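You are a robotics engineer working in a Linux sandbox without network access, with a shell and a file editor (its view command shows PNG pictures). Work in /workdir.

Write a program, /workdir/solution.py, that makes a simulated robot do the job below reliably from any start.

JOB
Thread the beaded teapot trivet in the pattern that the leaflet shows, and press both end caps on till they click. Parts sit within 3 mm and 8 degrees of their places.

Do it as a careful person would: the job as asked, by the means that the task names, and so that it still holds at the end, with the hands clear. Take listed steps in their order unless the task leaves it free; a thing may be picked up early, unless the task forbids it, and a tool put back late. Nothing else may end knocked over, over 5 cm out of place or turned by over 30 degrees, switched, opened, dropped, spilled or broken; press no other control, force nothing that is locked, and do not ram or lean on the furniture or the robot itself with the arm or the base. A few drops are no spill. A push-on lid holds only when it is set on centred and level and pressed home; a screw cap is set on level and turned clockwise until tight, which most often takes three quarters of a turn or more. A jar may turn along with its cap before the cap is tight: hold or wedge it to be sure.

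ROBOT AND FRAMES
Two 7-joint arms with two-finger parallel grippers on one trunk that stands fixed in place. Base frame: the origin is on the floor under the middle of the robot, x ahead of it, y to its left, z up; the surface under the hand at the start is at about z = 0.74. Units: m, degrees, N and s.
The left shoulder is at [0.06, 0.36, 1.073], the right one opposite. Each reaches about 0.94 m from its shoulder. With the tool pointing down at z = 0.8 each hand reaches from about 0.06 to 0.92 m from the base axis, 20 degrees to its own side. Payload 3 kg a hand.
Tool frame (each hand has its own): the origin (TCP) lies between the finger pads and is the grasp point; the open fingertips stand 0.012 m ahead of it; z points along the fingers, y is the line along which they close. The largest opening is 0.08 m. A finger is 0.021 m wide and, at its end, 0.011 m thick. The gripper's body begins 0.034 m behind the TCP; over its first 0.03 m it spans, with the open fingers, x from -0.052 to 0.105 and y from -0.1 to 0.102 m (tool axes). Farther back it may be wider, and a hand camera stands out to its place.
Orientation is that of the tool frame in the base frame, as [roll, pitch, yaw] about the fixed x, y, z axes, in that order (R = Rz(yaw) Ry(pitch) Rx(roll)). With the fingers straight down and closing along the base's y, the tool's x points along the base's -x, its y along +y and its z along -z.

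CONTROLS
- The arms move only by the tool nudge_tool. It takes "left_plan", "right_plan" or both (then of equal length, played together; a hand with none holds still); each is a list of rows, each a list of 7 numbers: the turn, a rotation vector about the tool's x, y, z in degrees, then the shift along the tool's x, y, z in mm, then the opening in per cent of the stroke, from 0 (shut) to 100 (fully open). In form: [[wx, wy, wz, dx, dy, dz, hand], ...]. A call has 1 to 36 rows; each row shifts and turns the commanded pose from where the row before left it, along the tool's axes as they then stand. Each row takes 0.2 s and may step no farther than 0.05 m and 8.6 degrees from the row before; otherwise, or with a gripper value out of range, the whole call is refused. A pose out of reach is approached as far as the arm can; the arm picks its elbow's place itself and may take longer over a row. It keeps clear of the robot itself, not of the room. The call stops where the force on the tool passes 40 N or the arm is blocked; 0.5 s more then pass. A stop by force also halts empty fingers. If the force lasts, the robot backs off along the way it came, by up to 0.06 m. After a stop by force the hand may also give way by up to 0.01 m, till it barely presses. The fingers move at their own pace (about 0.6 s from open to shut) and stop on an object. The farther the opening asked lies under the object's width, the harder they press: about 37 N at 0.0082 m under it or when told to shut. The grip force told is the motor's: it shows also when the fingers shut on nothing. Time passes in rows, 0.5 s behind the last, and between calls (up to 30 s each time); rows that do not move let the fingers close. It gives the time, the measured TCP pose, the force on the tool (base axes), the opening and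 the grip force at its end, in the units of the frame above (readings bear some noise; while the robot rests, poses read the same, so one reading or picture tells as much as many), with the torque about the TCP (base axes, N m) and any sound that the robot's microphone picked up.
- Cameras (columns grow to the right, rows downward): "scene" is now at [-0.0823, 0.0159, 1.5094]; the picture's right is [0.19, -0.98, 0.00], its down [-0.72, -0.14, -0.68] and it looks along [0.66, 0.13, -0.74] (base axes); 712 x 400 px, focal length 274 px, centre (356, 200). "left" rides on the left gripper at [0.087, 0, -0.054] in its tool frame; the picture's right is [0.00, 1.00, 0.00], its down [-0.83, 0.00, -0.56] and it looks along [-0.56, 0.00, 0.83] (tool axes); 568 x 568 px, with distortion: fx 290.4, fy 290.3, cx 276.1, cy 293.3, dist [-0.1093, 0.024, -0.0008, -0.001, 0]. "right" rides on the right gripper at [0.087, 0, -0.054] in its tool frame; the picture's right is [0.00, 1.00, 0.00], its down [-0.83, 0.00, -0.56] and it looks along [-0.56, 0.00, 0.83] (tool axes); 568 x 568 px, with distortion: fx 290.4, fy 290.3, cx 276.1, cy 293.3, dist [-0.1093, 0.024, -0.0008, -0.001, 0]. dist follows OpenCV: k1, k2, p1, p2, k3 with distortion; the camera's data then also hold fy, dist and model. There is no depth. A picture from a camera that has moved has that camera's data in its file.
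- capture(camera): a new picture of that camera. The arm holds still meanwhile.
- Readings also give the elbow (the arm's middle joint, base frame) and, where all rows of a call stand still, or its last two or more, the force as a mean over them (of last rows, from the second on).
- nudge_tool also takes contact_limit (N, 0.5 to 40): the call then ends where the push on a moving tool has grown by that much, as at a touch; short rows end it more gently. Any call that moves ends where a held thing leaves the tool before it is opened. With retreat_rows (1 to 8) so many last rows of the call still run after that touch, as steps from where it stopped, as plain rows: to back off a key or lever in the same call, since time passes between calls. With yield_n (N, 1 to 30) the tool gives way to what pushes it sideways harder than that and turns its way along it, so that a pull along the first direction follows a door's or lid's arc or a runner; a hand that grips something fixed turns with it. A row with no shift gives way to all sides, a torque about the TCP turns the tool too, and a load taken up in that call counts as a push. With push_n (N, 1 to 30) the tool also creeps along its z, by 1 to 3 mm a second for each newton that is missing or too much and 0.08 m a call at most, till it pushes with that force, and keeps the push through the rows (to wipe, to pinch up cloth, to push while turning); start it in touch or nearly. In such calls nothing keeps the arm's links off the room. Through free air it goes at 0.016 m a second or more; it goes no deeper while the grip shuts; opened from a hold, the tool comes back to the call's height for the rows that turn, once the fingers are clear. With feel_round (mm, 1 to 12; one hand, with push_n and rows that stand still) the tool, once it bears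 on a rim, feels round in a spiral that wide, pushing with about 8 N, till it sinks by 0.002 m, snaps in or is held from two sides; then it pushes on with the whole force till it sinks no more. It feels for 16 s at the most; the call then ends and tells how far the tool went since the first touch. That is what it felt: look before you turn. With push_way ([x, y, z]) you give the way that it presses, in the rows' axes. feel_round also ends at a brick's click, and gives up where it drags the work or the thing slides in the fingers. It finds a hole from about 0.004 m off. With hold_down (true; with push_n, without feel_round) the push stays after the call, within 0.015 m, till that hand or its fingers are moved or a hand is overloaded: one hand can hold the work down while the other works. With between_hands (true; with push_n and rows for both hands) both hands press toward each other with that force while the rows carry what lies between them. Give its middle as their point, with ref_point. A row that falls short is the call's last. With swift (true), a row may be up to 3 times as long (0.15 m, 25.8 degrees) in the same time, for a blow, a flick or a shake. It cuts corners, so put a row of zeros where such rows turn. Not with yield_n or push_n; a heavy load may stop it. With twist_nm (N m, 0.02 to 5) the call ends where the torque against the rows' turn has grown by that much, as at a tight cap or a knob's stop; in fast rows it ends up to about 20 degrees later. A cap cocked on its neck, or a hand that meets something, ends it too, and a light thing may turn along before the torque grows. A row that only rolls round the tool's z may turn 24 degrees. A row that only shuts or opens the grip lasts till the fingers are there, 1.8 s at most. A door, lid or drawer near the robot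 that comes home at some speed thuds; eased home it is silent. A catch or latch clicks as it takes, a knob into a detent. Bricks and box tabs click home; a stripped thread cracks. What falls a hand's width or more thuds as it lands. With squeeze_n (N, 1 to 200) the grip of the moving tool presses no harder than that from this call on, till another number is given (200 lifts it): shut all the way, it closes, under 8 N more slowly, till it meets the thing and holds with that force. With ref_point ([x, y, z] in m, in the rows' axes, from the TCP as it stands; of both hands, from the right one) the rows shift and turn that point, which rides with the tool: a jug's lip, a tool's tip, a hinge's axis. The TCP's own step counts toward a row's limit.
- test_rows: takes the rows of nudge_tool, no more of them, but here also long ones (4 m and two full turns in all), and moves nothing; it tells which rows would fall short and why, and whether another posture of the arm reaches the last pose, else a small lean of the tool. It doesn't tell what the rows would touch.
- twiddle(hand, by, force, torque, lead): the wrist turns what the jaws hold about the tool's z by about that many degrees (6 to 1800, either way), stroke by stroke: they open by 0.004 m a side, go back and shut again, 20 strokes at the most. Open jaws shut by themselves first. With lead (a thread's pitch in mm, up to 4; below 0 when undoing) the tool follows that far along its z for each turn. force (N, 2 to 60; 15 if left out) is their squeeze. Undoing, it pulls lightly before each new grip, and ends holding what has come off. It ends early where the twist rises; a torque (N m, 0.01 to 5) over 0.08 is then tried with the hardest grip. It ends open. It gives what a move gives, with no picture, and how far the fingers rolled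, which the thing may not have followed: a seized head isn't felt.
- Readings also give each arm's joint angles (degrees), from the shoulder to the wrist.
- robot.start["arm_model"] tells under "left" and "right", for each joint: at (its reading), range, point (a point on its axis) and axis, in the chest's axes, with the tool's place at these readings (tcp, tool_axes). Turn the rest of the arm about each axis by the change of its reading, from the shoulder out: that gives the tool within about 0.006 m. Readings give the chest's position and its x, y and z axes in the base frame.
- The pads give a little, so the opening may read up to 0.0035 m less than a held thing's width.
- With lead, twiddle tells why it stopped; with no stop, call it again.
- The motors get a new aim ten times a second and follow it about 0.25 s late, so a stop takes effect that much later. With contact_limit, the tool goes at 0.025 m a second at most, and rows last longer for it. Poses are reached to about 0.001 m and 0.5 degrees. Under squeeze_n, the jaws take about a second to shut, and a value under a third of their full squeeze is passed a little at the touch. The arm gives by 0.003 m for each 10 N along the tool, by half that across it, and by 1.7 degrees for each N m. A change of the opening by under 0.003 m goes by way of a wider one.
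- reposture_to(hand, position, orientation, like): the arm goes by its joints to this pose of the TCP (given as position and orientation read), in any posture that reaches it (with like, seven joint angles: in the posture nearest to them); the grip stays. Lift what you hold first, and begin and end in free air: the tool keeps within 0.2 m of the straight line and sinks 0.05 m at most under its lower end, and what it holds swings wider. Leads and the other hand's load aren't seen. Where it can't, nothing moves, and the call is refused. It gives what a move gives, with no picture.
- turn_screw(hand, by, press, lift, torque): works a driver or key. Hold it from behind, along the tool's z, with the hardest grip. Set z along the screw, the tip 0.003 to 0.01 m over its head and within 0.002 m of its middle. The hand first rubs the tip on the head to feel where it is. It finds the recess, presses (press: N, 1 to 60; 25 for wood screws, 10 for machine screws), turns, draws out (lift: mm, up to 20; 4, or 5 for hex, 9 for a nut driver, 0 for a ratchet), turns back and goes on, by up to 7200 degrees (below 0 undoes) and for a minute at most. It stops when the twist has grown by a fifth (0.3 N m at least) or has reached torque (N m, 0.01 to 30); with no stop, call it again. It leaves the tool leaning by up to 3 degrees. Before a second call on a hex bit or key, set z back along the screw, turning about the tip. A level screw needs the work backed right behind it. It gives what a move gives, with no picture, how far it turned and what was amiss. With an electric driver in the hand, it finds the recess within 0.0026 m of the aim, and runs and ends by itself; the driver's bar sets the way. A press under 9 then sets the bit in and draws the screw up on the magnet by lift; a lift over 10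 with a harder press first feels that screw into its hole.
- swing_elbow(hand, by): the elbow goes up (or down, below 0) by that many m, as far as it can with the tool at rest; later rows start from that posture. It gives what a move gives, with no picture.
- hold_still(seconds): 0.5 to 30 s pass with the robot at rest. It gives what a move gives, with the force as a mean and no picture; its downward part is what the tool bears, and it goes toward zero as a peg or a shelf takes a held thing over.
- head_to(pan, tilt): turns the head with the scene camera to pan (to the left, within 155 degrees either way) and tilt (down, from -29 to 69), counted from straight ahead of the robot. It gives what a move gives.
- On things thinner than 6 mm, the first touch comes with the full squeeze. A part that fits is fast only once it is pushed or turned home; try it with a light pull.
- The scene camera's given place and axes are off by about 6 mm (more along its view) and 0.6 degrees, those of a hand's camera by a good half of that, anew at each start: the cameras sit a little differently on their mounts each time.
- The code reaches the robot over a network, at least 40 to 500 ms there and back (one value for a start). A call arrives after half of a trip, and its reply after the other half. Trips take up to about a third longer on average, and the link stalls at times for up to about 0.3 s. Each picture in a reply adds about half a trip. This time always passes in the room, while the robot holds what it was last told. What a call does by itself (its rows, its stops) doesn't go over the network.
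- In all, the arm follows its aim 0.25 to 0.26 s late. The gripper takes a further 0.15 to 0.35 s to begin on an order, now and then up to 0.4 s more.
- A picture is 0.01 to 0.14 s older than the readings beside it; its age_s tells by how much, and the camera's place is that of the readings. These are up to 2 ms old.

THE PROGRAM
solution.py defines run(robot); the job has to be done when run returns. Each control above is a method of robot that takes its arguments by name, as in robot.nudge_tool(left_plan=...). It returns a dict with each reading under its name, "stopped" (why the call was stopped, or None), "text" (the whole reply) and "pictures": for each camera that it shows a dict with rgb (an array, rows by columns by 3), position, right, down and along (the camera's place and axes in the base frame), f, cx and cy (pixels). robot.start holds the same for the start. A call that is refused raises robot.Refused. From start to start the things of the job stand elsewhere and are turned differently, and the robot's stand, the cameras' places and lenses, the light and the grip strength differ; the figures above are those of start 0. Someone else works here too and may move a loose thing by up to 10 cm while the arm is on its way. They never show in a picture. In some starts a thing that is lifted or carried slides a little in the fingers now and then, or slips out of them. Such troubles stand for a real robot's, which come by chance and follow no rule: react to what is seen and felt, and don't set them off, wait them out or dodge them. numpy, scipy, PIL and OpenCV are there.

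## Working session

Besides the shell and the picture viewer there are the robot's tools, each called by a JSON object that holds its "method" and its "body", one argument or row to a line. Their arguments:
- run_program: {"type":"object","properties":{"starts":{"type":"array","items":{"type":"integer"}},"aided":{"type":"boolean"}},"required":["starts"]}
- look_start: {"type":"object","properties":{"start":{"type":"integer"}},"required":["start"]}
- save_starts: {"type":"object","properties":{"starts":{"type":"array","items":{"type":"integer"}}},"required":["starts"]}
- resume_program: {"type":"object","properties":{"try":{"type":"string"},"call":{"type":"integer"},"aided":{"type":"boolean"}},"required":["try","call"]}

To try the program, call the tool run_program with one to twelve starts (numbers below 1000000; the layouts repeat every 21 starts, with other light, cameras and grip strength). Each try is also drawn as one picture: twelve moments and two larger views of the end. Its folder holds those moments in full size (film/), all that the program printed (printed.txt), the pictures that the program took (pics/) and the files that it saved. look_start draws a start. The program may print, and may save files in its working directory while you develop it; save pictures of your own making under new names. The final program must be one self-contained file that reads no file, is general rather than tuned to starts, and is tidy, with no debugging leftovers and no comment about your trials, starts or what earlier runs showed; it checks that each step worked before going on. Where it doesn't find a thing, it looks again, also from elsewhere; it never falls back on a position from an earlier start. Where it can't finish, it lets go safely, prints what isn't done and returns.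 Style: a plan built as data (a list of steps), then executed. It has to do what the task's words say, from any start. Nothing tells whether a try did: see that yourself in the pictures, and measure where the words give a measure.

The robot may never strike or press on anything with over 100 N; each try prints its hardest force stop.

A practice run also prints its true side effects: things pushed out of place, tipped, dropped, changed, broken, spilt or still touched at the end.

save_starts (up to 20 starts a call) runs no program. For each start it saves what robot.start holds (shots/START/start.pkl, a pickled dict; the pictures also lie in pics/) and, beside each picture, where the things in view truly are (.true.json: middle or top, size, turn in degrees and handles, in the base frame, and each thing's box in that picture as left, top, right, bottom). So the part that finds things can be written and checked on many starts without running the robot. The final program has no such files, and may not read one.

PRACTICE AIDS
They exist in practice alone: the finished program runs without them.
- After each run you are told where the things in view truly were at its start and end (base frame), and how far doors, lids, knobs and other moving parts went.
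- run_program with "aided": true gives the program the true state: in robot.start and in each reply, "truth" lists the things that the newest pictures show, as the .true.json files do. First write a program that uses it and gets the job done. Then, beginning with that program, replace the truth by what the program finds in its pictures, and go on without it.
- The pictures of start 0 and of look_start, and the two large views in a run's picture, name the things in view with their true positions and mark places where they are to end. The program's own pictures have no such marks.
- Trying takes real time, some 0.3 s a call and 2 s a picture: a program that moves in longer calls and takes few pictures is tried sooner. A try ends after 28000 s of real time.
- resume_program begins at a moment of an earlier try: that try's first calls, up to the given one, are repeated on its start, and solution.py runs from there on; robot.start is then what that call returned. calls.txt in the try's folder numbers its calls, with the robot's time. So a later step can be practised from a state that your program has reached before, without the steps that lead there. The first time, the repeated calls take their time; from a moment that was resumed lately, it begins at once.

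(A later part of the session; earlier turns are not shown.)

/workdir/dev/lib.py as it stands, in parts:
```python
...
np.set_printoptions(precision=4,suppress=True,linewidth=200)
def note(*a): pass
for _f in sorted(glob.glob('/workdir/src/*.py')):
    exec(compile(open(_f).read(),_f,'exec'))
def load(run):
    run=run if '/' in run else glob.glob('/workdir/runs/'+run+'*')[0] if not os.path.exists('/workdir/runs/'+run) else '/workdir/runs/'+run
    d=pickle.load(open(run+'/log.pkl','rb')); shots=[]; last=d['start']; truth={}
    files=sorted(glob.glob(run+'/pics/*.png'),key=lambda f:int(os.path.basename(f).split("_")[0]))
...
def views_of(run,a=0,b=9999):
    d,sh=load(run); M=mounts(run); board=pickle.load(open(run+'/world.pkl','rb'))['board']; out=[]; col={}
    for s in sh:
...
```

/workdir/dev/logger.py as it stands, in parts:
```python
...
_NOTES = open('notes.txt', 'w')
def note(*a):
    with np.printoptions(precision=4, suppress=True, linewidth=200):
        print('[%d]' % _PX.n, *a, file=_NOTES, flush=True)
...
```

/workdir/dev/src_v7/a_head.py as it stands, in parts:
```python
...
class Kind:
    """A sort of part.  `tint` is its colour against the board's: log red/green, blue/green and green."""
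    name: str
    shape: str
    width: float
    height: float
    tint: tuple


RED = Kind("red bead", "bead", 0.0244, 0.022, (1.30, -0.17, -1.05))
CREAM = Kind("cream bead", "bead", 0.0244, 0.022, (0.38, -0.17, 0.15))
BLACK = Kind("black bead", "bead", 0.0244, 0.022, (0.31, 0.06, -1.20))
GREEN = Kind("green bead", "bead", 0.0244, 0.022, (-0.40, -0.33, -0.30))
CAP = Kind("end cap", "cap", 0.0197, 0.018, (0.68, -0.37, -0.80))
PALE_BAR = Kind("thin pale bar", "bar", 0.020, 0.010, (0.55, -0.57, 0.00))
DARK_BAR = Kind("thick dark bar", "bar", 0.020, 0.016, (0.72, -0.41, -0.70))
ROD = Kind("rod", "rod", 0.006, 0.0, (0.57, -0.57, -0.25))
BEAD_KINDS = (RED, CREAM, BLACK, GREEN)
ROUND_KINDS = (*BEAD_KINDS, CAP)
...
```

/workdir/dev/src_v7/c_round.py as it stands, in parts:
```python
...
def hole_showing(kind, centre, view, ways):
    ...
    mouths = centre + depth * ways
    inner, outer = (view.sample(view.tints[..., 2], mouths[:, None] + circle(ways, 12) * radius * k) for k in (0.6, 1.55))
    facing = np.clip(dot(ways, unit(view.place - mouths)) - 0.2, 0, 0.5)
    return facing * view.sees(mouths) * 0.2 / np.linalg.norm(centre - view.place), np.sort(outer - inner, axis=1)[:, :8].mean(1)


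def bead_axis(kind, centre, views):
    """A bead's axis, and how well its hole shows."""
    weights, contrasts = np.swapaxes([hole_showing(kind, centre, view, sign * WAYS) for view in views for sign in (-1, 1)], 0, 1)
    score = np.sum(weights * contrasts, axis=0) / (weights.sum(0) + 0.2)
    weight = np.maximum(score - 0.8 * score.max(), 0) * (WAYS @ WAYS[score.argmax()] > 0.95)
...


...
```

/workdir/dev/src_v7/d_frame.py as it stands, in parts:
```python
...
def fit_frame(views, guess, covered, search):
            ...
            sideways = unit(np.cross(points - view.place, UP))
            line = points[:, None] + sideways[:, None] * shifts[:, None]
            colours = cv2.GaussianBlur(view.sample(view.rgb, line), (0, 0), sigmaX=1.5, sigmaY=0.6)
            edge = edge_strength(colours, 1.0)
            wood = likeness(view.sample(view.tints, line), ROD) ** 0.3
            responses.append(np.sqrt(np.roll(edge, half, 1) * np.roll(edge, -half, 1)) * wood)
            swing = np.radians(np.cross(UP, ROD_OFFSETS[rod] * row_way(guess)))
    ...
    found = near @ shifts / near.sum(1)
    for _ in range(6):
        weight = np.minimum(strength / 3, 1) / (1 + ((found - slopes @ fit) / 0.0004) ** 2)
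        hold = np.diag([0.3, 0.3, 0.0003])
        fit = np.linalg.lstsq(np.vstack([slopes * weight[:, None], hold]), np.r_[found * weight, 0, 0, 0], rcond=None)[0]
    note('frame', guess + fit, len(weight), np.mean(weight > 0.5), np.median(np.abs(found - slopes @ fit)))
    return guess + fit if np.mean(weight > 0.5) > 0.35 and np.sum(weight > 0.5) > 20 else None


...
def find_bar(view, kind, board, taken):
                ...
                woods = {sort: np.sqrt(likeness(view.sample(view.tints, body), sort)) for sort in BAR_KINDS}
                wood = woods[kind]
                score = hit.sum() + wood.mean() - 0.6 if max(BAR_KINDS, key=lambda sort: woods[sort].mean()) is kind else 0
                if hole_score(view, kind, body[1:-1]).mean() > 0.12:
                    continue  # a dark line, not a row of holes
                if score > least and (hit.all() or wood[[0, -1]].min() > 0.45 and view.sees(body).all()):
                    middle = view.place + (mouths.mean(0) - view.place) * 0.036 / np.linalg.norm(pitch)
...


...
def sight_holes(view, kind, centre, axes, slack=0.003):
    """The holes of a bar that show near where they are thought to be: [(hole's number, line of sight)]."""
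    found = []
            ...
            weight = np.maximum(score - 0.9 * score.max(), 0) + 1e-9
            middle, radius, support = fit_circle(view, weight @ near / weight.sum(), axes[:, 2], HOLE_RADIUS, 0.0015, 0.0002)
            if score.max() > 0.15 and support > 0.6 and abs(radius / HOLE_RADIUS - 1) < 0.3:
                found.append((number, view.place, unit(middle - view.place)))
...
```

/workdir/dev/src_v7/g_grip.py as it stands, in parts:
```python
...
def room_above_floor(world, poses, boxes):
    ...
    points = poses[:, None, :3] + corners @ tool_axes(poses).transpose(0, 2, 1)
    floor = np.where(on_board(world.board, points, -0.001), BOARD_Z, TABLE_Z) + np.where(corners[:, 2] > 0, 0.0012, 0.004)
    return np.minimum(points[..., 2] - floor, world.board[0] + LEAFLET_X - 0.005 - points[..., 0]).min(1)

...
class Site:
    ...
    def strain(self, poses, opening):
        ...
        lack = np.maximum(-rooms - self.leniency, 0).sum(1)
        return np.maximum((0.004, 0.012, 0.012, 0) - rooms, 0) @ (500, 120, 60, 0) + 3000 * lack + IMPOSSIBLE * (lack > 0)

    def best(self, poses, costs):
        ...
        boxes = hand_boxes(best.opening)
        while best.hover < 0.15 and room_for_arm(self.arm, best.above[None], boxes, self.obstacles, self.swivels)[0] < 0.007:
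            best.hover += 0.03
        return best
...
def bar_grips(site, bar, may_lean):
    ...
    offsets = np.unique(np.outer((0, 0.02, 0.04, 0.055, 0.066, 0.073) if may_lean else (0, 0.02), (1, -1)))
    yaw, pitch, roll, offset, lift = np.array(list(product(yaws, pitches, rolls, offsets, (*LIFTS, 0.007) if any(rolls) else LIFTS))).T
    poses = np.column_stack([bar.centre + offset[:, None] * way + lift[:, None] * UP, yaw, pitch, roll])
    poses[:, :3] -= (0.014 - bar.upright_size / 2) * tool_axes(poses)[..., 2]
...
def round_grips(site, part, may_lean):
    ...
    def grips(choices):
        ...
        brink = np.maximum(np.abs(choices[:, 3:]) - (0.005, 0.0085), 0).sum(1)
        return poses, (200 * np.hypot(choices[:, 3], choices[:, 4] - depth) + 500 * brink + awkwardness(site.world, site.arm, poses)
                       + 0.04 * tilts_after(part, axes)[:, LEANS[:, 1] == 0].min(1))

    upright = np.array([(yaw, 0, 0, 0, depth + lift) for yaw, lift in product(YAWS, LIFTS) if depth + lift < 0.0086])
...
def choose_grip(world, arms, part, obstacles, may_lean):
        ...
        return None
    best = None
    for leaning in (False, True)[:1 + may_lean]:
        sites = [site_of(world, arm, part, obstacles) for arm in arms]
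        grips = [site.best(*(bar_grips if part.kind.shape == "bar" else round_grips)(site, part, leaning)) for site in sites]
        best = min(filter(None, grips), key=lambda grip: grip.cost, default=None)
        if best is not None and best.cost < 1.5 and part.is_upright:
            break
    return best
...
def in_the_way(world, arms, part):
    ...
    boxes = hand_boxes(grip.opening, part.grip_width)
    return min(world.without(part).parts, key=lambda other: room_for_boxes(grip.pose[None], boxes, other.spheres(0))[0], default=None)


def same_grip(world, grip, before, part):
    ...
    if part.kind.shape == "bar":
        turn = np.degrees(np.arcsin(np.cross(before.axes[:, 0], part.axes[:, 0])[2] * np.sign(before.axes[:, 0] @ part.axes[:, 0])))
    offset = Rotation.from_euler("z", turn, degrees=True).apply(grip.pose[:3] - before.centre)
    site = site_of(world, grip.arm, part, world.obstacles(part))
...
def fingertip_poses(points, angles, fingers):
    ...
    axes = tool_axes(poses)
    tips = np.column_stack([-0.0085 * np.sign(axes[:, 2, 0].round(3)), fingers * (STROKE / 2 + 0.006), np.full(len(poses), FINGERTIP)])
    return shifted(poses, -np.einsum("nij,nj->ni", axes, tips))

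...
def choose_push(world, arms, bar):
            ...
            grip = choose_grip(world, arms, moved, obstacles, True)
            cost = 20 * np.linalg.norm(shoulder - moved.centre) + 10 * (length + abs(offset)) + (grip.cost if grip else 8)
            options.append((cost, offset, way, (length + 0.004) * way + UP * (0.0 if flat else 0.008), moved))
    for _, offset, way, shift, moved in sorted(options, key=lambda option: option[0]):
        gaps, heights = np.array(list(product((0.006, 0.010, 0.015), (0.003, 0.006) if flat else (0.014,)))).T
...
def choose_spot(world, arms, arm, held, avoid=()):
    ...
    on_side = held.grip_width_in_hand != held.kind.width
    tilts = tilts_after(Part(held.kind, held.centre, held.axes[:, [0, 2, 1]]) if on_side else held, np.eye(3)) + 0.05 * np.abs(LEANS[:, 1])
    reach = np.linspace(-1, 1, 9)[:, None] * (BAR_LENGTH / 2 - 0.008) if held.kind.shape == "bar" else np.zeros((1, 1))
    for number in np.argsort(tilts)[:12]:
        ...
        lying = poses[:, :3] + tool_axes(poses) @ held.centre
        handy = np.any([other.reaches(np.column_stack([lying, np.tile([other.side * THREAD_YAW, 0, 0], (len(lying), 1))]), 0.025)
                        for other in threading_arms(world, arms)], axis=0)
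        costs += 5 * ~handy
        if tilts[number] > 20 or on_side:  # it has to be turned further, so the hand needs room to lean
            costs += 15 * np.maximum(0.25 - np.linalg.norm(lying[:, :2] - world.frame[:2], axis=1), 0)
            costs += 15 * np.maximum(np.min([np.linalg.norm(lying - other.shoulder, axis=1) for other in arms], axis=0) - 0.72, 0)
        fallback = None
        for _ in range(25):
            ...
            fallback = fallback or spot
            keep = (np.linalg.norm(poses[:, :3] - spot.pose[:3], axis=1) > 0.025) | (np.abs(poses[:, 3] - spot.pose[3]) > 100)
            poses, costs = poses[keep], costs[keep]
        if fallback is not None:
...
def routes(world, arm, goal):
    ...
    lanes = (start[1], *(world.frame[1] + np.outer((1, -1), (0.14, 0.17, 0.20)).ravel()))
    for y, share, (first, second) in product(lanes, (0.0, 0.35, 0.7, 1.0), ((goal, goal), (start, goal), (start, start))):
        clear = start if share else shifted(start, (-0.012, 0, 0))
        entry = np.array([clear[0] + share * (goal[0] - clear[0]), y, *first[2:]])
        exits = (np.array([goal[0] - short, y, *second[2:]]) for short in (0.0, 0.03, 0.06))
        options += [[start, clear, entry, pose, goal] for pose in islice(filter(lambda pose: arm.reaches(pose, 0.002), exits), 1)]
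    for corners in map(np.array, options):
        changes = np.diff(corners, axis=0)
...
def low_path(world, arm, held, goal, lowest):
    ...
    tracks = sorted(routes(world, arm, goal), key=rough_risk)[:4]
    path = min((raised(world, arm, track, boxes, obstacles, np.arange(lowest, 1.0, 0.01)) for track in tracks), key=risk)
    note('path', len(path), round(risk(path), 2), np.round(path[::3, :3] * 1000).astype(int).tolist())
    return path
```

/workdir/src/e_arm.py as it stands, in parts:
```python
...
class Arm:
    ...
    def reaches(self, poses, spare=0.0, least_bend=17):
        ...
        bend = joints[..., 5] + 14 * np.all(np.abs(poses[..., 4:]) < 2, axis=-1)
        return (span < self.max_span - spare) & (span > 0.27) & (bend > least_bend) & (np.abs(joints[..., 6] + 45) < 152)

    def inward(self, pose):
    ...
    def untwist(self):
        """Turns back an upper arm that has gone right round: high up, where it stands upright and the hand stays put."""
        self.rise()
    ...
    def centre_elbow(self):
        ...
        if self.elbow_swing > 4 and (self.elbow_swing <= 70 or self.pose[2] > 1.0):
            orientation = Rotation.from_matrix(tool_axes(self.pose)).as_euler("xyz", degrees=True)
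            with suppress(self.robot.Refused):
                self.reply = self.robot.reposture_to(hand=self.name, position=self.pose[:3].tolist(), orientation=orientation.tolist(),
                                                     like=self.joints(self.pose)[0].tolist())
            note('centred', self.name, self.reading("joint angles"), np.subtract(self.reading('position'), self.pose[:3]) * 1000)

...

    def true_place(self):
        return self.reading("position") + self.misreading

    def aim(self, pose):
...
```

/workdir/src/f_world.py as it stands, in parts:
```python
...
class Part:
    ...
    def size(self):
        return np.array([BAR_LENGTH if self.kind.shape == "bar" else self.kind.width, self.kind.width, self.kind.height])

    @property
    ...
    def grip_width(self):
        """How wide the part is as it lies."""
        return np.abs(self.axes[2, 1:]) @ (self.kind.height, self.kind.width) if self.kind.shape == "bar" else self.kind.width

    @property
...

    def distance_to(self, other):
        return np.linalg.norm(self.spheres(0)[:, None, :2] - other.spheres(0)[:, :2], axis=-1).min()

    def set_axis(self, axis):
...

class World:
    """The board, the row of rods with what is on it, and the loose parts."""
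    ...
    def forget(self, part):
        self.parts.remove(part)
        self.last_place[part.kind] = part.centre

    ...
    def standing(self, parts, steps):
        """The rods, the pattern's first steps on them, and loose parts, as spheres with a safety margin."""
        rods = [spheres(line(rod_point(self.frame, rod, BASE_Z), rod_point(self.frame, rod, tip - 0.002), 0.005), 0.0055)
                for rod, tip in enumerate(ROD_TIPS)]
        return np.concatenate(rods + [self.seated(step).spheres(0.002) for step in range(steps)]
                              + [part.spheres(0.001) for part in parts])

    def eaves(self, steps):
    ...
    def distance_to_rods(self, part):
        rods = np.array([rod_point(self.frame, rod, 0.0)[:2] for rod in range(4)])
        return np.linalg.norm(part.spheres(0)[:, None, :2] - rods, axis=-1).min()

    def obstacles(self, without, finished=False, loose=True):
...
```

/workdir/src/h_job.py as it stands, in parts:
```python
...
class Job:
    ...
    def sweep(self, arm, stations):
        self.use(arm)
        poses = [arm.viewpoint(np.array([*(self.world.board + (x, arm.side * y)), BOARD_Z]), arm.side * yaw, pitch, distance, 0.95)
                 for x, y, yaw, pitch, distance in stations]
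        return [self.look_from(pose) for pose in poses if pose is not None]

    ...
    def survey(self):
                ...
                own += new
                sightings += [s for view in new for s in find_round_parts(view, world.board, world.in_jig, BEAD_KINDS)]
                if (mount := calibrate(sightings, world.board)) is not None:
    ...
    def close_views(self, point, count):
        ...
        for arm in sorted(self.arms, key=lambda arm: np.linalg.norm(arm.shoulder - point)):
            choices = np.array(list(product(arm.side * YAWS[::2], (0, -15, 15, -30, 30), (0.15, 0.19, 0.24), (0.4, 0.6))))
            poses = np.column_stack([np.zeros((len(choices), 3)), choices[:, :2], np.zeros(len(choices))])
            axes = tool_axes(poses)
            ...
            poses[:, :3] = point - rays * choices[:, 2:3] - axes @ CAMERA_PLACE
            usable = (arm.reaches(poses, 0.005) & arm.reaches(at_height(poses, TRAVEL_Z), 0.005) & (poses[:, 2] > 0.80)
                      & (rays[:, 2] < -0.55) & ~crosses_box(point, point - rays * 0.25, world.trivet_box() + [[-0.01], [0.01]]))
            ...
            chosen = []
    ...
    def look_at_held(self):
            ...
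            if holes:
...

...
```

```bash
cd /workdir; cp -r src dev/src_v8; cat > /tmp/e.py <<'E'
exec(open('dev/ed.py').read())
# c_round
sub('c_round.py','''    inner, outer = (view.sample(view.tints[..., 2], mouths[:, None] + circle(ways, 12) * radius * k) for k in (0.6, 1.55))
    facing = np.clip(dot(ways, unit(view.place - mouths)) - 0.2, 0, 0.5)
    return facing * view.sees(mouths) * 0.2 / np.linalg.norm(centre - view.place), np.sort(outer - inner, axis=1)[:, :8].mean(1)
''','''    rims = circle(ways, 12) * radius
    inner, outer = (view.sample(view.tints[..., 2], mouths[:, None] + rims * k) for k in (0.6, 1.55))
    facing = np.clip(dot(ways, unit(view.place - mouths)) - 0.2, 0, 0.5)
    weight = facing * view.sees(mouths) * 0.2 / np.linalg.norm(centre - view.place)
    return weight, np.sort(outer - inner, axis=1)[:, :8].mean(1)
''')
sub('c_round.py','''    weights, contrasts = np.swapaxes([hole_showing(kind, centre, view, sign * WAYS) for view in views for sign in (-1, 1)], 0, 1)
''','''    showings = [hole_showing(kind, centre, view, sign * WAYS) for view in views for sign in (-1, 1)]
    weights, contrasts = np.swapaxes(showings, 0, 1)
''')
# d_frame
sub('d_frame.py','''    for _ in range(6):
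        weight = np.minimum(strength / 3, 1) / (1 + ((found - slopes @ fit) / 0.0004) ** 2)
        hold = np.diag([0.3, 0.3, 0.0003])
        fit = np.linalg.lstsq(np.vstack([slopes * weight[:, None], hold]), np.r_[found * weight, 0, 0, 0], rcond=None)[0]
''','''    for _ in range(6):
        weight = np.minimum(strength / 3, 1) / (1 + ((found - slopes @ fit) / 0.0004) ** 2)
        design = np.vstack([slopes * weight[:, None], np.diag([0.3, 0.3, 0.0003])])
        fit = np.linalg.lstsq(design, np.r_[found * weight, 0, 0, 0], rcond=None)[0]
''')
sub('d_frame.py','''            line = points[:, None] + sideways[:, None] * shifts[:, None]
            colours = cv2.GaussianBlur(view.sample(view.rgb, line), (0, 0), sigmaX=1.5, sigmaY=0.6)
            edge = edge_strength(colours, 1.0)
            wood = likeness(view.sample(view.tints, line), ROD) ** 0.3
''','''            cuts = points[:, None] + sideways[:, None] * shifts[:, None]
            colours = cv2.GaussianBlur(view.sample(view.rgb, cuts), (0, 0), sigmaX=1.5, sigmaY=0.6)
            edge = edge_strength(colours, 1.0)
            wood = likeness(view.sample(view.tints, cuts), ROD) ** 0.3
''')
sub('d_frame.py','''                wood = woods[kind]
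                score = hit.sum() + wood.mean() - 0.6 if max(BAR_KINDS, key=lambda sort: woods[sort].mean()) is kind else 0
                if hole_score(view, kind, body[1:-1]).mean() > 0.12:
                    continue  # a dark line, not a row of holes
''','''                if max(BAR_KINDS, key=lambda sort: woods[sort].mean()) is not kind:
                    continue  # the other bar
                if hole_score(view, kind, body[1:-1]).mean() > 0.12:
                    continue  # a dark line, not a row of holes
                wood = woods[kind]
                score = hit.sum() + wood.mean() - 0.6
''')
sub('d_frame.py','''            middle, radius, support = fit_circle(view, weight @ near / weight.sum(), axes[:, 2], HOLE_RADIUS, 0.0015, 0.0002)
''','''            darkest = weight @ near / weight.sum()
            middle, radius, support = fit_circle(view, darkest, axes[:, 2], HOLE_RADIUS, 0.0015, 0.0002)
''')
sub('d_frame.py','''that show near where they are thought to be: [(hole's number, line of sight)]."""''','''that show near where they are thought to be: [(hole's number, camera's place, ray)]."""''')
# e_arm
sub('e_arm.py','''        return (span < self.max_span - spare) & (span > 0.27) & (bend > least_bend) & (np.abs(joints[..., 6] + 45) < 152)
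''','''        twist = np.abs(joints[..., 6] + 45)
        return (span < self.max_span - spare) & (span > 0.27) & (bend > least_bend) & (twist < 152)
''')
sub('e_arm.py','''"""Turns back an upper arm that has gone right round: high up, where it stands upright and the hand stays put."""''','''"""Turns back an upper arm that has gone right round; high up, where it can turn while the hand stays put."""''')
sub('e_arm.py','''            orientation = Rotation.from_matrix(tool_axes(self.pose)).as_euler("xyz", degrees=True)
            with suppress(self.robot.Refused):
                self.reply = self.robot.reposture_to(hand=self.name, position=self.pose[:3].tolist(), orientation=orientation.tolist(),
                                                     like=self.joints(self.pose)[0].tolist())
''','''            position = self.pose[:3].tolist()
            orientation = Rotation.from_matrix(tool_axes(self.pose)).as_euler("xyz", degrees=True).tolist()
            with suppress(self.robot.Refused):
                self.reply = self.robot.reposture_to(hand=self.name, position=position, orientation=orientation,
                                                     like=self.joints(self.pose)[0].tolist())
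''')
sub('e_arm.py','''    def true_place(self):
''','''    def true_place(self):
        """Where the hand is, by its reading and its last picture."""
''')
# f_world
sub('f_world.py','''        return np.array([BAR_LENGTH if self.kind.shape == "bar" else self.kind.width, self.kind.width, self.kind.height])
''','''        return np.array([BAR_LENGTH if self.kind.is_bar else self.kind.width, self.kind.width, self.kind.height])
''')
sub('f_world.py','''        return np.abs(self.axes[2, 1:]) @ (self.kind.height, self.kind.width) if self.kind.shape == "bar" else self.kind.width
''','''        return np.abs(self.axes[2, 1:]) @ (self.kind.height, self.kind.width) if self.kind.is_bar else self.kind.width
''')
sub('f_world.py','''        rods = [spheres(line(rod_point(self.frame, rod, BASE_Z), rod_point(self.frame, rod, tip - 0.002), 0.005), 0.0055)
                for rod, tip in enumerate(ROD_TIPS)]
        return np.concatenate(rods + [self.seated(step).spheres(0.002) for step in range(steps)]
                              + [part.spheres(0.001) for part in parts])
''','''        rods = [line(rod_point(self.frame, rod, BASE_Z), rod_point(self.frame, rod, tip - 0.002), 0.005)
                for rod, tip in enumerate(ROD_TIPS)]
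        return np.concatenate([spheres(rod, 0.0055) for rod in rods]
                              + [self.seated(step).spheres(0.002) for step in range(steps)]
                              + [part.spheres(0.001) for part in parts])
''')
# g_grip
sub('g_grip.py','''    floor = np.where(on_board(world.board, points, -0.001), BOARD_Z, TABLE_Z) + np.where(corners[:, 2] > 0, 0.0012, 0.004)
''','''    margin = np.where(corners[:, 2] > 0, 0.0012, 0.004)
    floor = np.where(on_board(world.board, points, -0.001), BOARD_Z, TABLE_Z) + margin
''')
sub('g_grip.py','''        return np.maximum((0.004, 0.012, 0.012, 0) - rooms, 0) @ (500, 120, 60, 0) + 3000 * lack + IMPOSSIBLE * (lack > 0)
''','''        tightness = np.maximum((0.004, 0.012, 0.012, 0) - rooms, 0) @ (500, 120, 60, 0)
        return tightness + 3000 * lack + IMPOSSIBLE * (lack > 0)
''')
sub('g_grip.py','''        while best.hover < 0.15 and room_for_arm(self.arm, best.above[None], boxes, self.obstacles, self.swivels)[0] < 0.007:
''','''        while (best.hover < 0.15
               and room_for_arm(self.arm, best.above[None], boxes, self.obstacles, self.swivels)[0] < 0.007):
''')
sub('g_grip.py','''    yaw, pitch, roll, offset, lift = np.array(list(product(yaws, pitches, rolls, offsets, (*LIFTS, 0.007) if any(rolls) else LIFTS))).T
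''','''    lifts = (*LIFTS, 0.007) if any(rolls) else LIFTS
    yaw, pitch, roll, offset, lift = np.array(list(product(yaws, pitches, rolls, offsets, lifts))).T
''')
sub('g_grip.py','''        return poses, (200 * np.hypot(choices[:, 3], choices[:, 4] - depth) + 500 * brink + awkwardness(site.world, site.arm, poses)
                       + 0.04 * tilts_after(part, axes)[:, LEANS[:, 1] == 0].min(1))
''','''        off_centre = np.hypot(choices[:, 3], choices[:, 4] - depth)
        least_tilt = tilts_after(part, axes)[:, LEANS[:, 1] == 0].min(1)
        return poses, 200 * off_centre + 500 * brink + awkwardness(site.world, site.arm, poses) + 0.04 * least_tilt
''')
sub('g_grip.py','''    best = None
    for leaning in (False, True)[:1 + may_lean]:
        sites = [site_of(world, arm, part, obstacles) for arm in arms]
        grips = [site.best(*(bar_grips if part.kind.shape == "bar" else round_grips)(site, part, leaning)) for site in sites]
''','''    sites = [site_of(world, arm, part, obstacles) for arm in arms]
    candidates, best = bar_grips if part.kind.is_bar else round_grips, None
    for leaning in (False, True) if may_lean else (False,):
        grips = [site.best(*candidates(site, part, leaning)) for site in sites]
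''')
sub('g_grip.py','''    return min(world.without(part).parts, key=lambda other: room_for_boxes(grip.pose[None], boxes, other.spheres(0))[0], default=None)
''','''    return min(world.without(part).parts, default=None,
               key=lambda other: room_for_boxes(grip.pose[None], boxes, other.spheres(0))[0])
''')
sub('g_grip.py','''        turn = np.degrees(np.arcsin(np.cross(before.axes[:, 0], part.axes[:, 0])[2] * np.sign(before.axes[:, 0] @ part.axes[:, 0])))
''','''        old, new = before.axes[:, 0], part.axes[:, 0]
        turn = np.degrees(np.arcsin(np.cross(old, new)[2] * np.sign(old @ new)))
''')
sub('g_grip.py','''    tips = np.column_stack([-0.0085 * np.sign(axes[:, 2, 0].round(3)), fingers * (STROKE / 2 + 0.006), np.full(len(poses), FINGERTIP)])
''','''    edges = -0.0085 * np.sign(axes[:, 2, 0].round(3))
    tips = np.column_stack([edges, fingers * (STROKE / 2 + 0.006), np.full(len(poses), FINGERTIP)])
''')
sub('g_grip.py','''            cost = 20 * np.linalg.norm(shoulder - moved.centre) + 10 * (length + abs(offset)) + (grip.cost if grip else 8)
''','''            cost = 20 * np.linalg.norm(shoulder - moved.centre) + 10 * (length + abs(offset))
            cost += grip.cost if grip else 8
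''')
sub('g_grip.py','''    is_bar = part.kind.shape == "bar"
    arm = arms[1] if is_bar or part.centre[1] < 0 else arms[0]
    goal = world.board[1] - BOARD_HALF[1] + 0.035 if is_bar else np.clip(arm.shoulder[1], *(world.board[1] + (-0.38, 0.38)))
''','''    if part.kind.is_bar:
        arm, goal = arms[1], world.board[1] - BOARD_HALF[1] + 0.035
    else:
        arm = arms[1] if part.centre[1] < 0 else arms[0]
        goal = np.clip(arm.shoulder[1], *(world.board[1] + (-0.38, 0.38)))
''')
sub('g_grip.py','''    tilts = tilts_after(Part(held.kind, held.centre, held.axes[:, [0, 2, 1]]) if on_side else held, np.eye(3)) + 0.05 * np.abs(LEANS[:, 1])
''','''    as_laid = Part(held.kind, held.centre, held.axes[:, [0, 2, 1]]) if on_side else held
    tilts = tilts_after(as_laid, np.eye(3)) + 0.05 * np.abs(LEANS[:, 1])
''')
sub('g_grip.py','''        handy = np.any([other.reaches(np.column_stack([lying, np.tile([other.side * THREAD_YAW, 0, 0], (len(lying), 1))]), 0.025)
                        for other in threading_arms(world, arms)], axis=0)
''','''        upright = np.column_stack([lying, np.zeros_like(lying)])
        handy = np.any([other.reaches(upright + [0, 0, 0, other.side * THREAD_YAW, 0, 0], spare=0.025)
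                        for other in threading_arms(world, arms)], axis=0)
''')
sub('g_grip.py','''            costs += 15 * np.maximum(np.min([np.linalg.norm(lying - other.shoulder, axis=1) for other in arms], axis=0) - 0.72, 0)
''','''            stretch = np.min([np.linalg.norm(lying - other.shoulder, axis=1) for other in arms], axis=0)
            costs += 15 * np.maximum(stretch - 0.72, 0)
''')
sub('g_grip.py','''            keep = (np.linalg.norm(poses[:, :3] - spot.pose[:3], axis=1) > 0.025) | (np.abs(poses[:, 3] - spot.pose[3]) > 100)
''','''            apart = poses - spot.pose
            keep = (np.linalg.norm(apart[:, :3], axis=1) > 0.025) | (np.abs(apart[:, 3]) > 100)
''')
sub('g_grip.py','''    for y, share, (first, second) in product(lanes, (0.0, 0.35, 0.7, 1.0), ((goal, goal), (start, goal), (start, start))):
''','''    turned_like = ((goal, goal), (start, goal), (start, start))
    for y, share, (first, second) in product(lanes, (0.0, 0.35, 0.7, 1.0), turned_like):
''')
sub('g_grip.py','''        exits = (np.array([goal[0] - short, y, *second[2:]]) for short in (0.0, 0.03, 0.06))
        options += [[start, clear, entry, pose, goal] for pose in islice(filter(lambda pose: arm.reaches(pose, 0.002), exits), 1)]
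''','''        exits = np.array([[goal[0] - short, y, *second[2:]] for short in (0.0, 0.03, 0.06)])
        options += [[start, clear, entry, pose, goal] for pose in exits[arm.reaches(exits, spare=0.002)][:1]]
''')
sub('g_grip.py','''    path = min((raised(world, arm, track, boxes, obstacles, np.arange(lowest, 1.0, 0.01)) for track in tracks), key=risk)
    note('path', len(path), round(risk(path), 2), np.round(path[::3, :3] * 1000).astype(int).tolist())
    return path''','''    levels = np.arange(lowest, 1.0, 0.01)
    return min((raised(world, arm, track, boxes, obstacles, levels) for track in tracks), key=risk)''')
# h_job
sub('h_job.py','''        poses = [arm.viewpoint(np.array([*(self.world.board + (x, arm.side * y)), BOARD_Z]), arm.side * yaw, pitch, distance, 0.95)
                 for x, y, yaw, pitch, distance in stations]
''','''        middle = np.array([*self.world.board, BOARD_Z])
        poses = [arm.viewpoint(middle + (x, arm.side * y, 0), arm.side * yaw, pitch, distance, 0.95)
                 for x, y, yaw, pitch, distance in stations]
''')
sub('h_job.py','''            choices = np.array(list(product(arm.side * YAWS[::2], (0, -15, 15, -30, 30), (0.15, 0.19, 0.24), (0.4, 0.6))))
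''','''            pitches, distances, slants = (0, -15, 15, -30, 30), (0.15, 0.19, 0.24), (0.4, 0.6)
            choices = np.array(list(product(arm.side * YAWS[::2], pitches, distances, slants)))
''')
sub('h_job.py','''            usable = (arm.reaches(poses, 0.005) & arm.reaches(at_height(poses, TRAVEL_Z), 0.005) & (poses[:, 2] > 0.80)
                      & (rays[:, 2] < -0.55) & ~crosses_box(point, point - rays * 0.25, world.trivet_box() + [[-0.01], [0.01]]))
''','''            hidden = crosses_box(point, point - rays * 0.25, world.trivet_box() + [[-0.01], [0.01]])
            usable = (arm.reaches(poses, 0.005) & arm.reaches(at_height(poses, TRAVEL_Z), 0.005)
                      & (poses[:, 2] > 0.80) & (rays[:, 2] < -0.55) & ~hidden)
''')
sub('h_job.py','''                centre, axes, holes = fit_bar(held.kind, centre, axes, holes, np.array([0.002, 0.0005, 0.001, 2.0, 1.0]))
''','''                leeway = np.array([0.002, 0.0005, 0.001, 2.0, 1.0])
                centre, axes, holes = fit_bar(held.kind, centre, axes, holes, leeway)
''')
sub('h_job.py','''                      and abs(sighting.distance / distance - 0.96) < 0.08 and blob_score(view, held.kind, sighting.point) > 0.1)
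''','''                      and abs(sighting.distance / distance - 0.96) < 0.08
                      and blob_score(view, held.kind, sighting.point) > 0.1)
''')
sub('h_job.py','''        return sighting.support > 0.6 and sighting.miss(part.centre) < 0.003 and blob_score(view, part.kind, part.centre) > 0.2
''','''        return (sighting.support > 0.6 and sighting.miss(part.centre) < 0.003
                and blob_score(view, part.kind, part.centre) > 0.2)
''')
sub('h_job.py','''        near = [other for other in others if np.linalg.norm(other.spheres(0)[:, None, :2] - lane[:, :2], axis=-1).min() < 0.075]
''','''        near = [other for other in others if other.distance_from(lane) < 0.075]
''')
sub('f_world.py','''    def distance_to(self, other):
        return np.linalg.norm(self.spheres(0)[:, None, :2] - other.spheres(0)[:, :2], axis=-1).min()
''','''    def distance_from(self, points):
        """How near the part comes to any of these points, seen from above."""
        return np.linalg.norm(self.spheres(0)[:, None, :2] - points[:, :2], axis=-1).min()

    def distance_to(self, other):
        return self.distance_from(other.spheres(0))
''')
sub('f_world.py','''        rods = np.array([rod_point(self.frame, rod, 0.0)[:2] for rod in range(4)])
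        return np.linalg.norm(part.spheres(0)[:, None, :2] - rods, axis=-1).min()
''','''        return part.distance_from(np.array([rod_point(self.frame, rod, BASE_Z) for rod in range(4)]))
''')
sub('h_job.py','''"""Takes one step toward having a part upright where it is easy to take; with a neighbour, if that is in the way."""''','''"""Takes one step toward having a part upright where it is easy to take; a neighbour may have to go first."""''')
sub('h_job.py','''        is_bar = part.kind.shape == "bar"
        if not (is_bar or part.inspected''','''        if not (part.kind.is_bar or part.inspected''')
sub('h_job.py','''            grips = [(grip, part) for part in parts if (grip := direct_grip(world, self.arms, part, world.obstacles(part)))]
''','''            grips = [(grip, part) for part in parts
                     if (grip := direct_grip(world, self.arms, part, world.obstacles(part)))]
''')
sub('h_job.py','''        arm.move(arm.aim(thread_pose(self.world, arm, step, held.centre, height)), 0.003, contact_limit=6 if rod is None else 4)
''','''        lowered = thread_pose(self.world, arm, step, held.centre, height)
        arm.move(arm.aim(lowered), 0.003, contact_limit=6 if kind.is_bar else 4)
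''')
sub('h_job.py','''        tip = ROD_TIPS.min() if rod is None else ROD_TIPS[rod]
        height = max(0.874 if tip > 0.89 else 0.868, seat_of(step) + held.centre[2] + 0.0015)
''','''        height = max(0.874 if rod in (0, 3) else 0.868, seat_of(step) + held.centre[2] + 0.0015)
''')
sub('h_job.py','''(ROD_TIPS.max() if rod is None else tip) - (arm''','''tip_of(step) - (arm''')
sub('h_job.py','''        kind, rod = PATTERN[step]
        self.fetch(kind)''','''        kind = PATTERN[step][0]
        self.fetch(kind)''')
sub('h_job.py','''(ROD_TIPS.max() if rod is None else ROD_TIPS[rod]) + 0.008''','''tip_of(step) + 0.008''')
sub('f_world.py','''class World:''','''def tip_of(step):
    """The height of the first rod's tip that the part of this step meets."""
    rod = PATTERN[step][1]
    return ROD_TIPS.max() if rod is None else ROD_TIPS[rod]


class World:''')
# one flag instead of a shape's name
import glob,re
for f in glob.glob('/workdir/src/*.py'):
    s=open(f).read()
    s=s.replace('.shape == "bar"','.is_bar')
    s=re.sub(r'([\w\.\[\]]+)\.shape != "bar"',r'not \1.is_bar',s)
    open(f,'w').write(s)
between('a_head.py','    name: str','BEAD_KINDS','''    name: str
    width: float
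    height: float
    tint: tuple
    is_bar: bool = False


RED = Kind("red bead", 0.0244, 0.022, (1.30, -0.17, -1.05))
CREAM = Kind("cream bead", 0.0244, 0.022, (0.38, -0.17, 0.15))
BLACK = Kind("black bead", 0.0244, 0.022, (0.31, 0.06, -1.20))
GREEN = Kind("green bead", 0.0244, 0.022, (-0.40, -0.33, -0.30))
CAP = Kind("end cap", 0.0197, 0.018, (0.68, -0.37, -0.80))
PALE_BAR = Kind("thin pale bar", 0.020, 0.010, (0.55, -0.57, 0.00), is_bar=True)
DARK_BAR = Kind("thick dark bar", 0.020, 0.016, (0.72, -0.41, -0.70), is_bar=True)
ROD = Kind("rod", 0.006, 0.0, (0.57, -0.57, -0.25))
''')
sub('h_job.py',"; print('T', job.world.done, str(problem)[:70])","; note('T', show=(job.world.done, str(problem)[:70]))")
s=open('/workdir/dev/logger.py').read()
s=s.replace("def note(*a):\n","def note(*a, show=None):\n    if show: return print('T', *show)\n")
open('/workdir/dev/logger.py','w').write(s)
s=open('/workdir/dev/lib.py').read().replace("def note(*a): pass","def note(*a,**k): pass"); open('/workdir/dev/lib.py','w').write(s)
E
python3 /tmp/e.py; grep -n "kind.shape\|\]\.shape" src/*.py; awk 'length>120 && !/note\(/ {print FILENAME":"FNR": "$0}' src/*.py
cat > dev/final.py <<'E'
"""final build: the pieces without any note"""
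import ast,glob,re,builtins,symtable
src='\n\n\n'.join(open(f).read().strip('\n') for f in sorted(glob.glob('/workdir/src/*.py')))+'\n'
lines=src.split('\n'); drop=set()
for n in ast.walk(ast.parse(src)):
    if isinstance(n,ast.Expr) and isinstance(n.value,ast.Call) and getattr(n.value.func,'id','') in ('note','note_world'):
        drop|=set(range(n.lineno-1,n.end_lineno))
        assert lines[n.lineno-1].strip().startswith('note'),lines[n.lineno-1]
src='\n'.join(l for i,l in enumerate(lines) if i not in drop)
tree=ast.parse(src); assert not re.search(r'\bnote(_world)?\(',src)
open('/workdir/solution.py','w').write(src)
# lint: undefined and unused names
loads=[n.id for n in ast.walk(tree) if isinstance(n,ast.Name) and isinstance(n.ctx,ast.Load)]
attrs=[n.attr for n in ast.walk(tree) if isinstance(n,ast.Attribute) and isinstance(n.ctx,ast.Load)]
top=symtable.symtable(src,'solution.py','exec'); known={s.get_name() for s in top.get_symbols() if s.is_assigned() or s.is_imported()}
print('unused globals',[k for k in known if k not in loads and k!='run'])
def walk(t):
    for s in t.get_symbols():
        if s.is_global() and s.is_referenced() and s.get_name() not in known and not hasattr(builtins,s.get_name()): print('UNDEFINED',t.get_name(),s.get_name())
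    for c in t.get_children(): walk(c)
walk(top)
for f in ast.walk(tree):
    if isinstance(f,ast.FunctionDef):
        used={n.id for n in ast.walk(f) if isinstance(n,ast.Name) and isinstance(n.ctx,ast.Load)}
        made={n.id for n in ast.walk(f) if isinstance(n,ast.Name) and isinstance(n.ctx,ast.Store)}|{a.arg for a in f.args.args}
        if made-used-{'_','self'}: print('unused in',f.name,made-used-{'_','self'})
        if made&known: print('shadows in',f.name,made&known)
        if f.name not in loads+attrs and not f.name.startswith('__') and f.name!='run': print('never called',f.name)
print('attributes never read',{n.attr for n in ast.walk(tree) if isinstance(n,ast.Attribute) and isinstance(n.ctx,ast.Store)}-set(attrs))
print(src.count('\n'),'lines; longest',max(map(len,src.split('\n'))))
E
python3 dev/final.py
```

```text
unused globals []
shadows in plane_grid {'y', 'x'}
shadows in locate {'side'}
shadows in bar_axes {'side'}
shadows in bar_end_heights {'side'}
shadows in choose_lane {'y'}
shadows in routes {'y'}
shadows in pixels {'y', 'x'}
shadows in posture {'line'}
shadows in surroundings {'y', 'x'}
shadows in sweep {'y', 'x'}
attributes never read set()
2296 lines; longest 120
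```

```bash
cd /workdir; python3 - <<'E'
exec(open('dev/ed.py').read())
between('e_arm.py','            line = unit(wrist - self.shoulder)','        return wrist, forearm, outward','''            way = unit(wrist - self.shoulder)
            span = np.linalg.norm(wrist - self.shoulder, axis=-1, keepdims=True)
            cosine = (span ** 2 + FOREARM ** 2 - UPPER_ARM ** 2) / (2 * span * FOREARM)
            dip = np.arccos(np.clip(cosine, -1, 1)) + np.radians(FOREARM_SLANT)
            up = unit(UP - way * way[..., 2:])
            up = up * np.cos(np.radians(swivel)) + np.cross(way, up) * np.sin(np.radians(swivel))
            forearm = way * np.cos(dip) - up * np.sin(dip)
''')
E
cat > /tmp/eq.py <<'E'
import sys,glob,pickle
s=open('dev/lib.py').read().replace('/workdir/src/',sys.argv[1]+'/'); exec(s)
out=[]
for run in ['runs/037_start69','runs/037_start73','runs/037_start76']:
    d=pickle.load(open(run+'/log.pkl','rb')); W=pickle.load(open(run+'/world.pkl','rb'))
    arms=[Arm(FakeRobot(d['start']),n) for n in ('left','right')]
    w=World(W['board']); w.frame=W['frame']; K={k.name:k for k in ROUND_KINDS+BAR_KINDS}
    w.parts=[Part(K[n],c,a,credit=t) for n,c,a,t in W['parts']]
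    for p in w.parts[:2]+w.parts[5::5]:
        g=choose_grip(w,arms,p,w.obstacles(p),True); out.append(None if g is None else [*g.pose,g.cost,g.hover])
        out.append(w.distance_to_rods(p)); out.append(choose_lane(w,arms,p)[1:])
        if g is None: continue
        a=g.arm; a.pose=g.pose; held=in_hand(p,g.pose); held.square_in_hand(p.kind.width)
        sp=choose_spot(w.without(p),arms,a,held); out.append(None if sp is None else sp.pose)
        out.append(low_path(w.without(p),a,held,shifted(thread_pose(w,a,0,held.centre,0.92),(0.04,0,0)),0.79))
        o=in_the_way(w,arms,p); out.append(o.centre)
    r=choose_push(w,arms,w.parts[0]); out.append(r and r[0].pose)
    board,vs=views_of(run,0,32); w2=World(board); w2.notice(vs[:12]); out+= [p.centre for p in w2.parts]
    out.append(fit_frame(vs[12:15],w2.frame,w2.covered(),0.008)); p=w2.parts[4]; out.append(bead_axis(p.kind,p.centre,vs[:12])[0])
pickle.dump(out,open(sys.argv[2],'wb'))
E
(python3 /tmp/eq.py /workdir/dev/src_v8 /tmp/o1.pkl & python3 /tmp/eq.py /workdir/src /tmp/o2.pkl; wait); python3 -c "
import pickle,numpy as np
a,b=(pickle.load(open(f,'rb')) for f in ('/tmp/o1.pkl','/tmp/o2.pkl'))
print(len(a),len(b),sum(x is None for x in a),[i for i,(x,y) in enumerate(zip(a,b)) if not (x is None and y is None or np.shape(x)==np.shape(y) and np.allclose(x,y))])"; python3 dev/final.py | tail -1; grep -n "#" solution.py | cut -c1-170
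```

```text
158 158 0 []
2296 lines; longest 120
18:# ---------------------------------------------------------------- the kit
51:                        (5.8, 8.2), (3.7, 9.3), (1.3, 9.8)]) / 1000  # radius and height
57:# What stands on and behind the board, measured from the board's middle.
62:         (0.213, -0.346, 0.004, 0.0032), (0.243, -0.203, 0.203, 0.0078)]  # x, from y, to y, radius
65:# The leaflet, from the bottom up: a part and its rod, counted from the left; a bar goes on all four.
74:# ---------------------------------------------------------------- geometry
176:# ---------------------------------------------------------------- cameras
279:# ---------------------------------------------------------------- seeing beads and caps
510:# ---------------------------------------------------------------- seeing the rods and the bars
599:                    continue  # the other bar
601:                    continue  # a dark line, not a row of holes
685:# ---------------------------------------------------------------- arms
694:GENTLE, FIRM = 3, 200  # squeezes; a round part that slips from a hard squeeze shoots away
719:        self.standoff = standoff - np.clip(standoff, -READING_ERROR, READING_ERROR)  # of the camera's given place
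929:# ---------------------------------------------------------------- what is where
939:    seen_in: object = None  # the name of the last view that showed it
1224:# ---------------------------------------------------------------- choosing grips and places
1227:YAWS = np.arange(-200.0, 111.0, 10.0)  # of the left hand; the right hand's are their mirror image
1230:FINGER_SPARES = ((0.014, 0.0), (0.007, 0.5))  # how much wider than a part the fingers open, and the cost
1235:# The wrist as rounded slabs: whether one turns with the hand, from where to where it runs along the arm and
1236:# along the wrist's hinge (toward the robot's middle), and half its thickness.
1620:        if tilts[number] > 20 or on_side:  # it has to be turned further, so the hand needs room to lean
1703:# ---------------------------------------------------------------- doing the job
1705:# Views of one half of the board: x and y from its middle, yaw, pitch and distance (for the left hand).
1722:        self.held = None  # the part in the hand, in the tool frame
1725:        self.offered = None  # the last step whose part was lowered to the rods
1727:    # ------------------------------------------------------------ looking
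1949:    # ------------------------------------------------------------ handling loose parts
2158:    # ------------------------------------------------------------ building the trivet
```

```bash
cd /workdir; python3 - <<'E'
exec(open('dev/ed.py').read())
sub('f_world.py','''        self.parts.remove(part)
        self.last_place[part.kind] = part.centre''','''        self.parts = self.without(part).parts
        self.last_place[part.kind] = part.centre''')
sub('h_job.py','''        except (Trouble, job.robot.Refused) as problem:
''','''        except (Trouble, job.robot.Refused, ValueError) as problem:  # a fit with no solution raises ValueError
            note(_tb.format_exc()[:3000 * isinstance(problem, ValueError)])
''')
E
grep -n "\.parts\b" src/*.py | grep -E "for .* in (self\.|self\.world\.|world\.)parts" | cut -c1-170; python3 dev/final.py | tail -2; dev/build.sh
```

```text
src/f_world.py:153:        parts = sorted((p for p in self.parts if p.kind is kind), key=lambda p: -p.trust)
src/f_world.py:165:        other.parts = [p for p in self.parts if p is not part]
src/f_world.py:178:        for bar in (p for p in self.parts if p.kind.is_bar):
src/f_world.py:195:            near = [p for p in self.parts if p.kind is sighting.kind and sighting.miss(p.centre) < 0.012]
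src/f_world.py:208:        for part in [p for p in self.parts if not p.kind.is_bar and p.seen_in != view.name]:
src/f_world.py:215:        others = self.standing([p for p in self.parts if p is not part], self.done)
src/f_world.py:221:        known = next((p for p in self.parts if p.kind is kind), None)
src/f_world.py:293:        others = [part for part in self.parts if loose and part is not without]
src/h_job.py:367:        note('now', [(p.centre, p.axes[:, 0]) for p in world.parts if p.kind is bar.kind], moved.centre, moved.axes[:, 0])
attributes never read set()
2296 lines; longest 120
2364 solution.py
```

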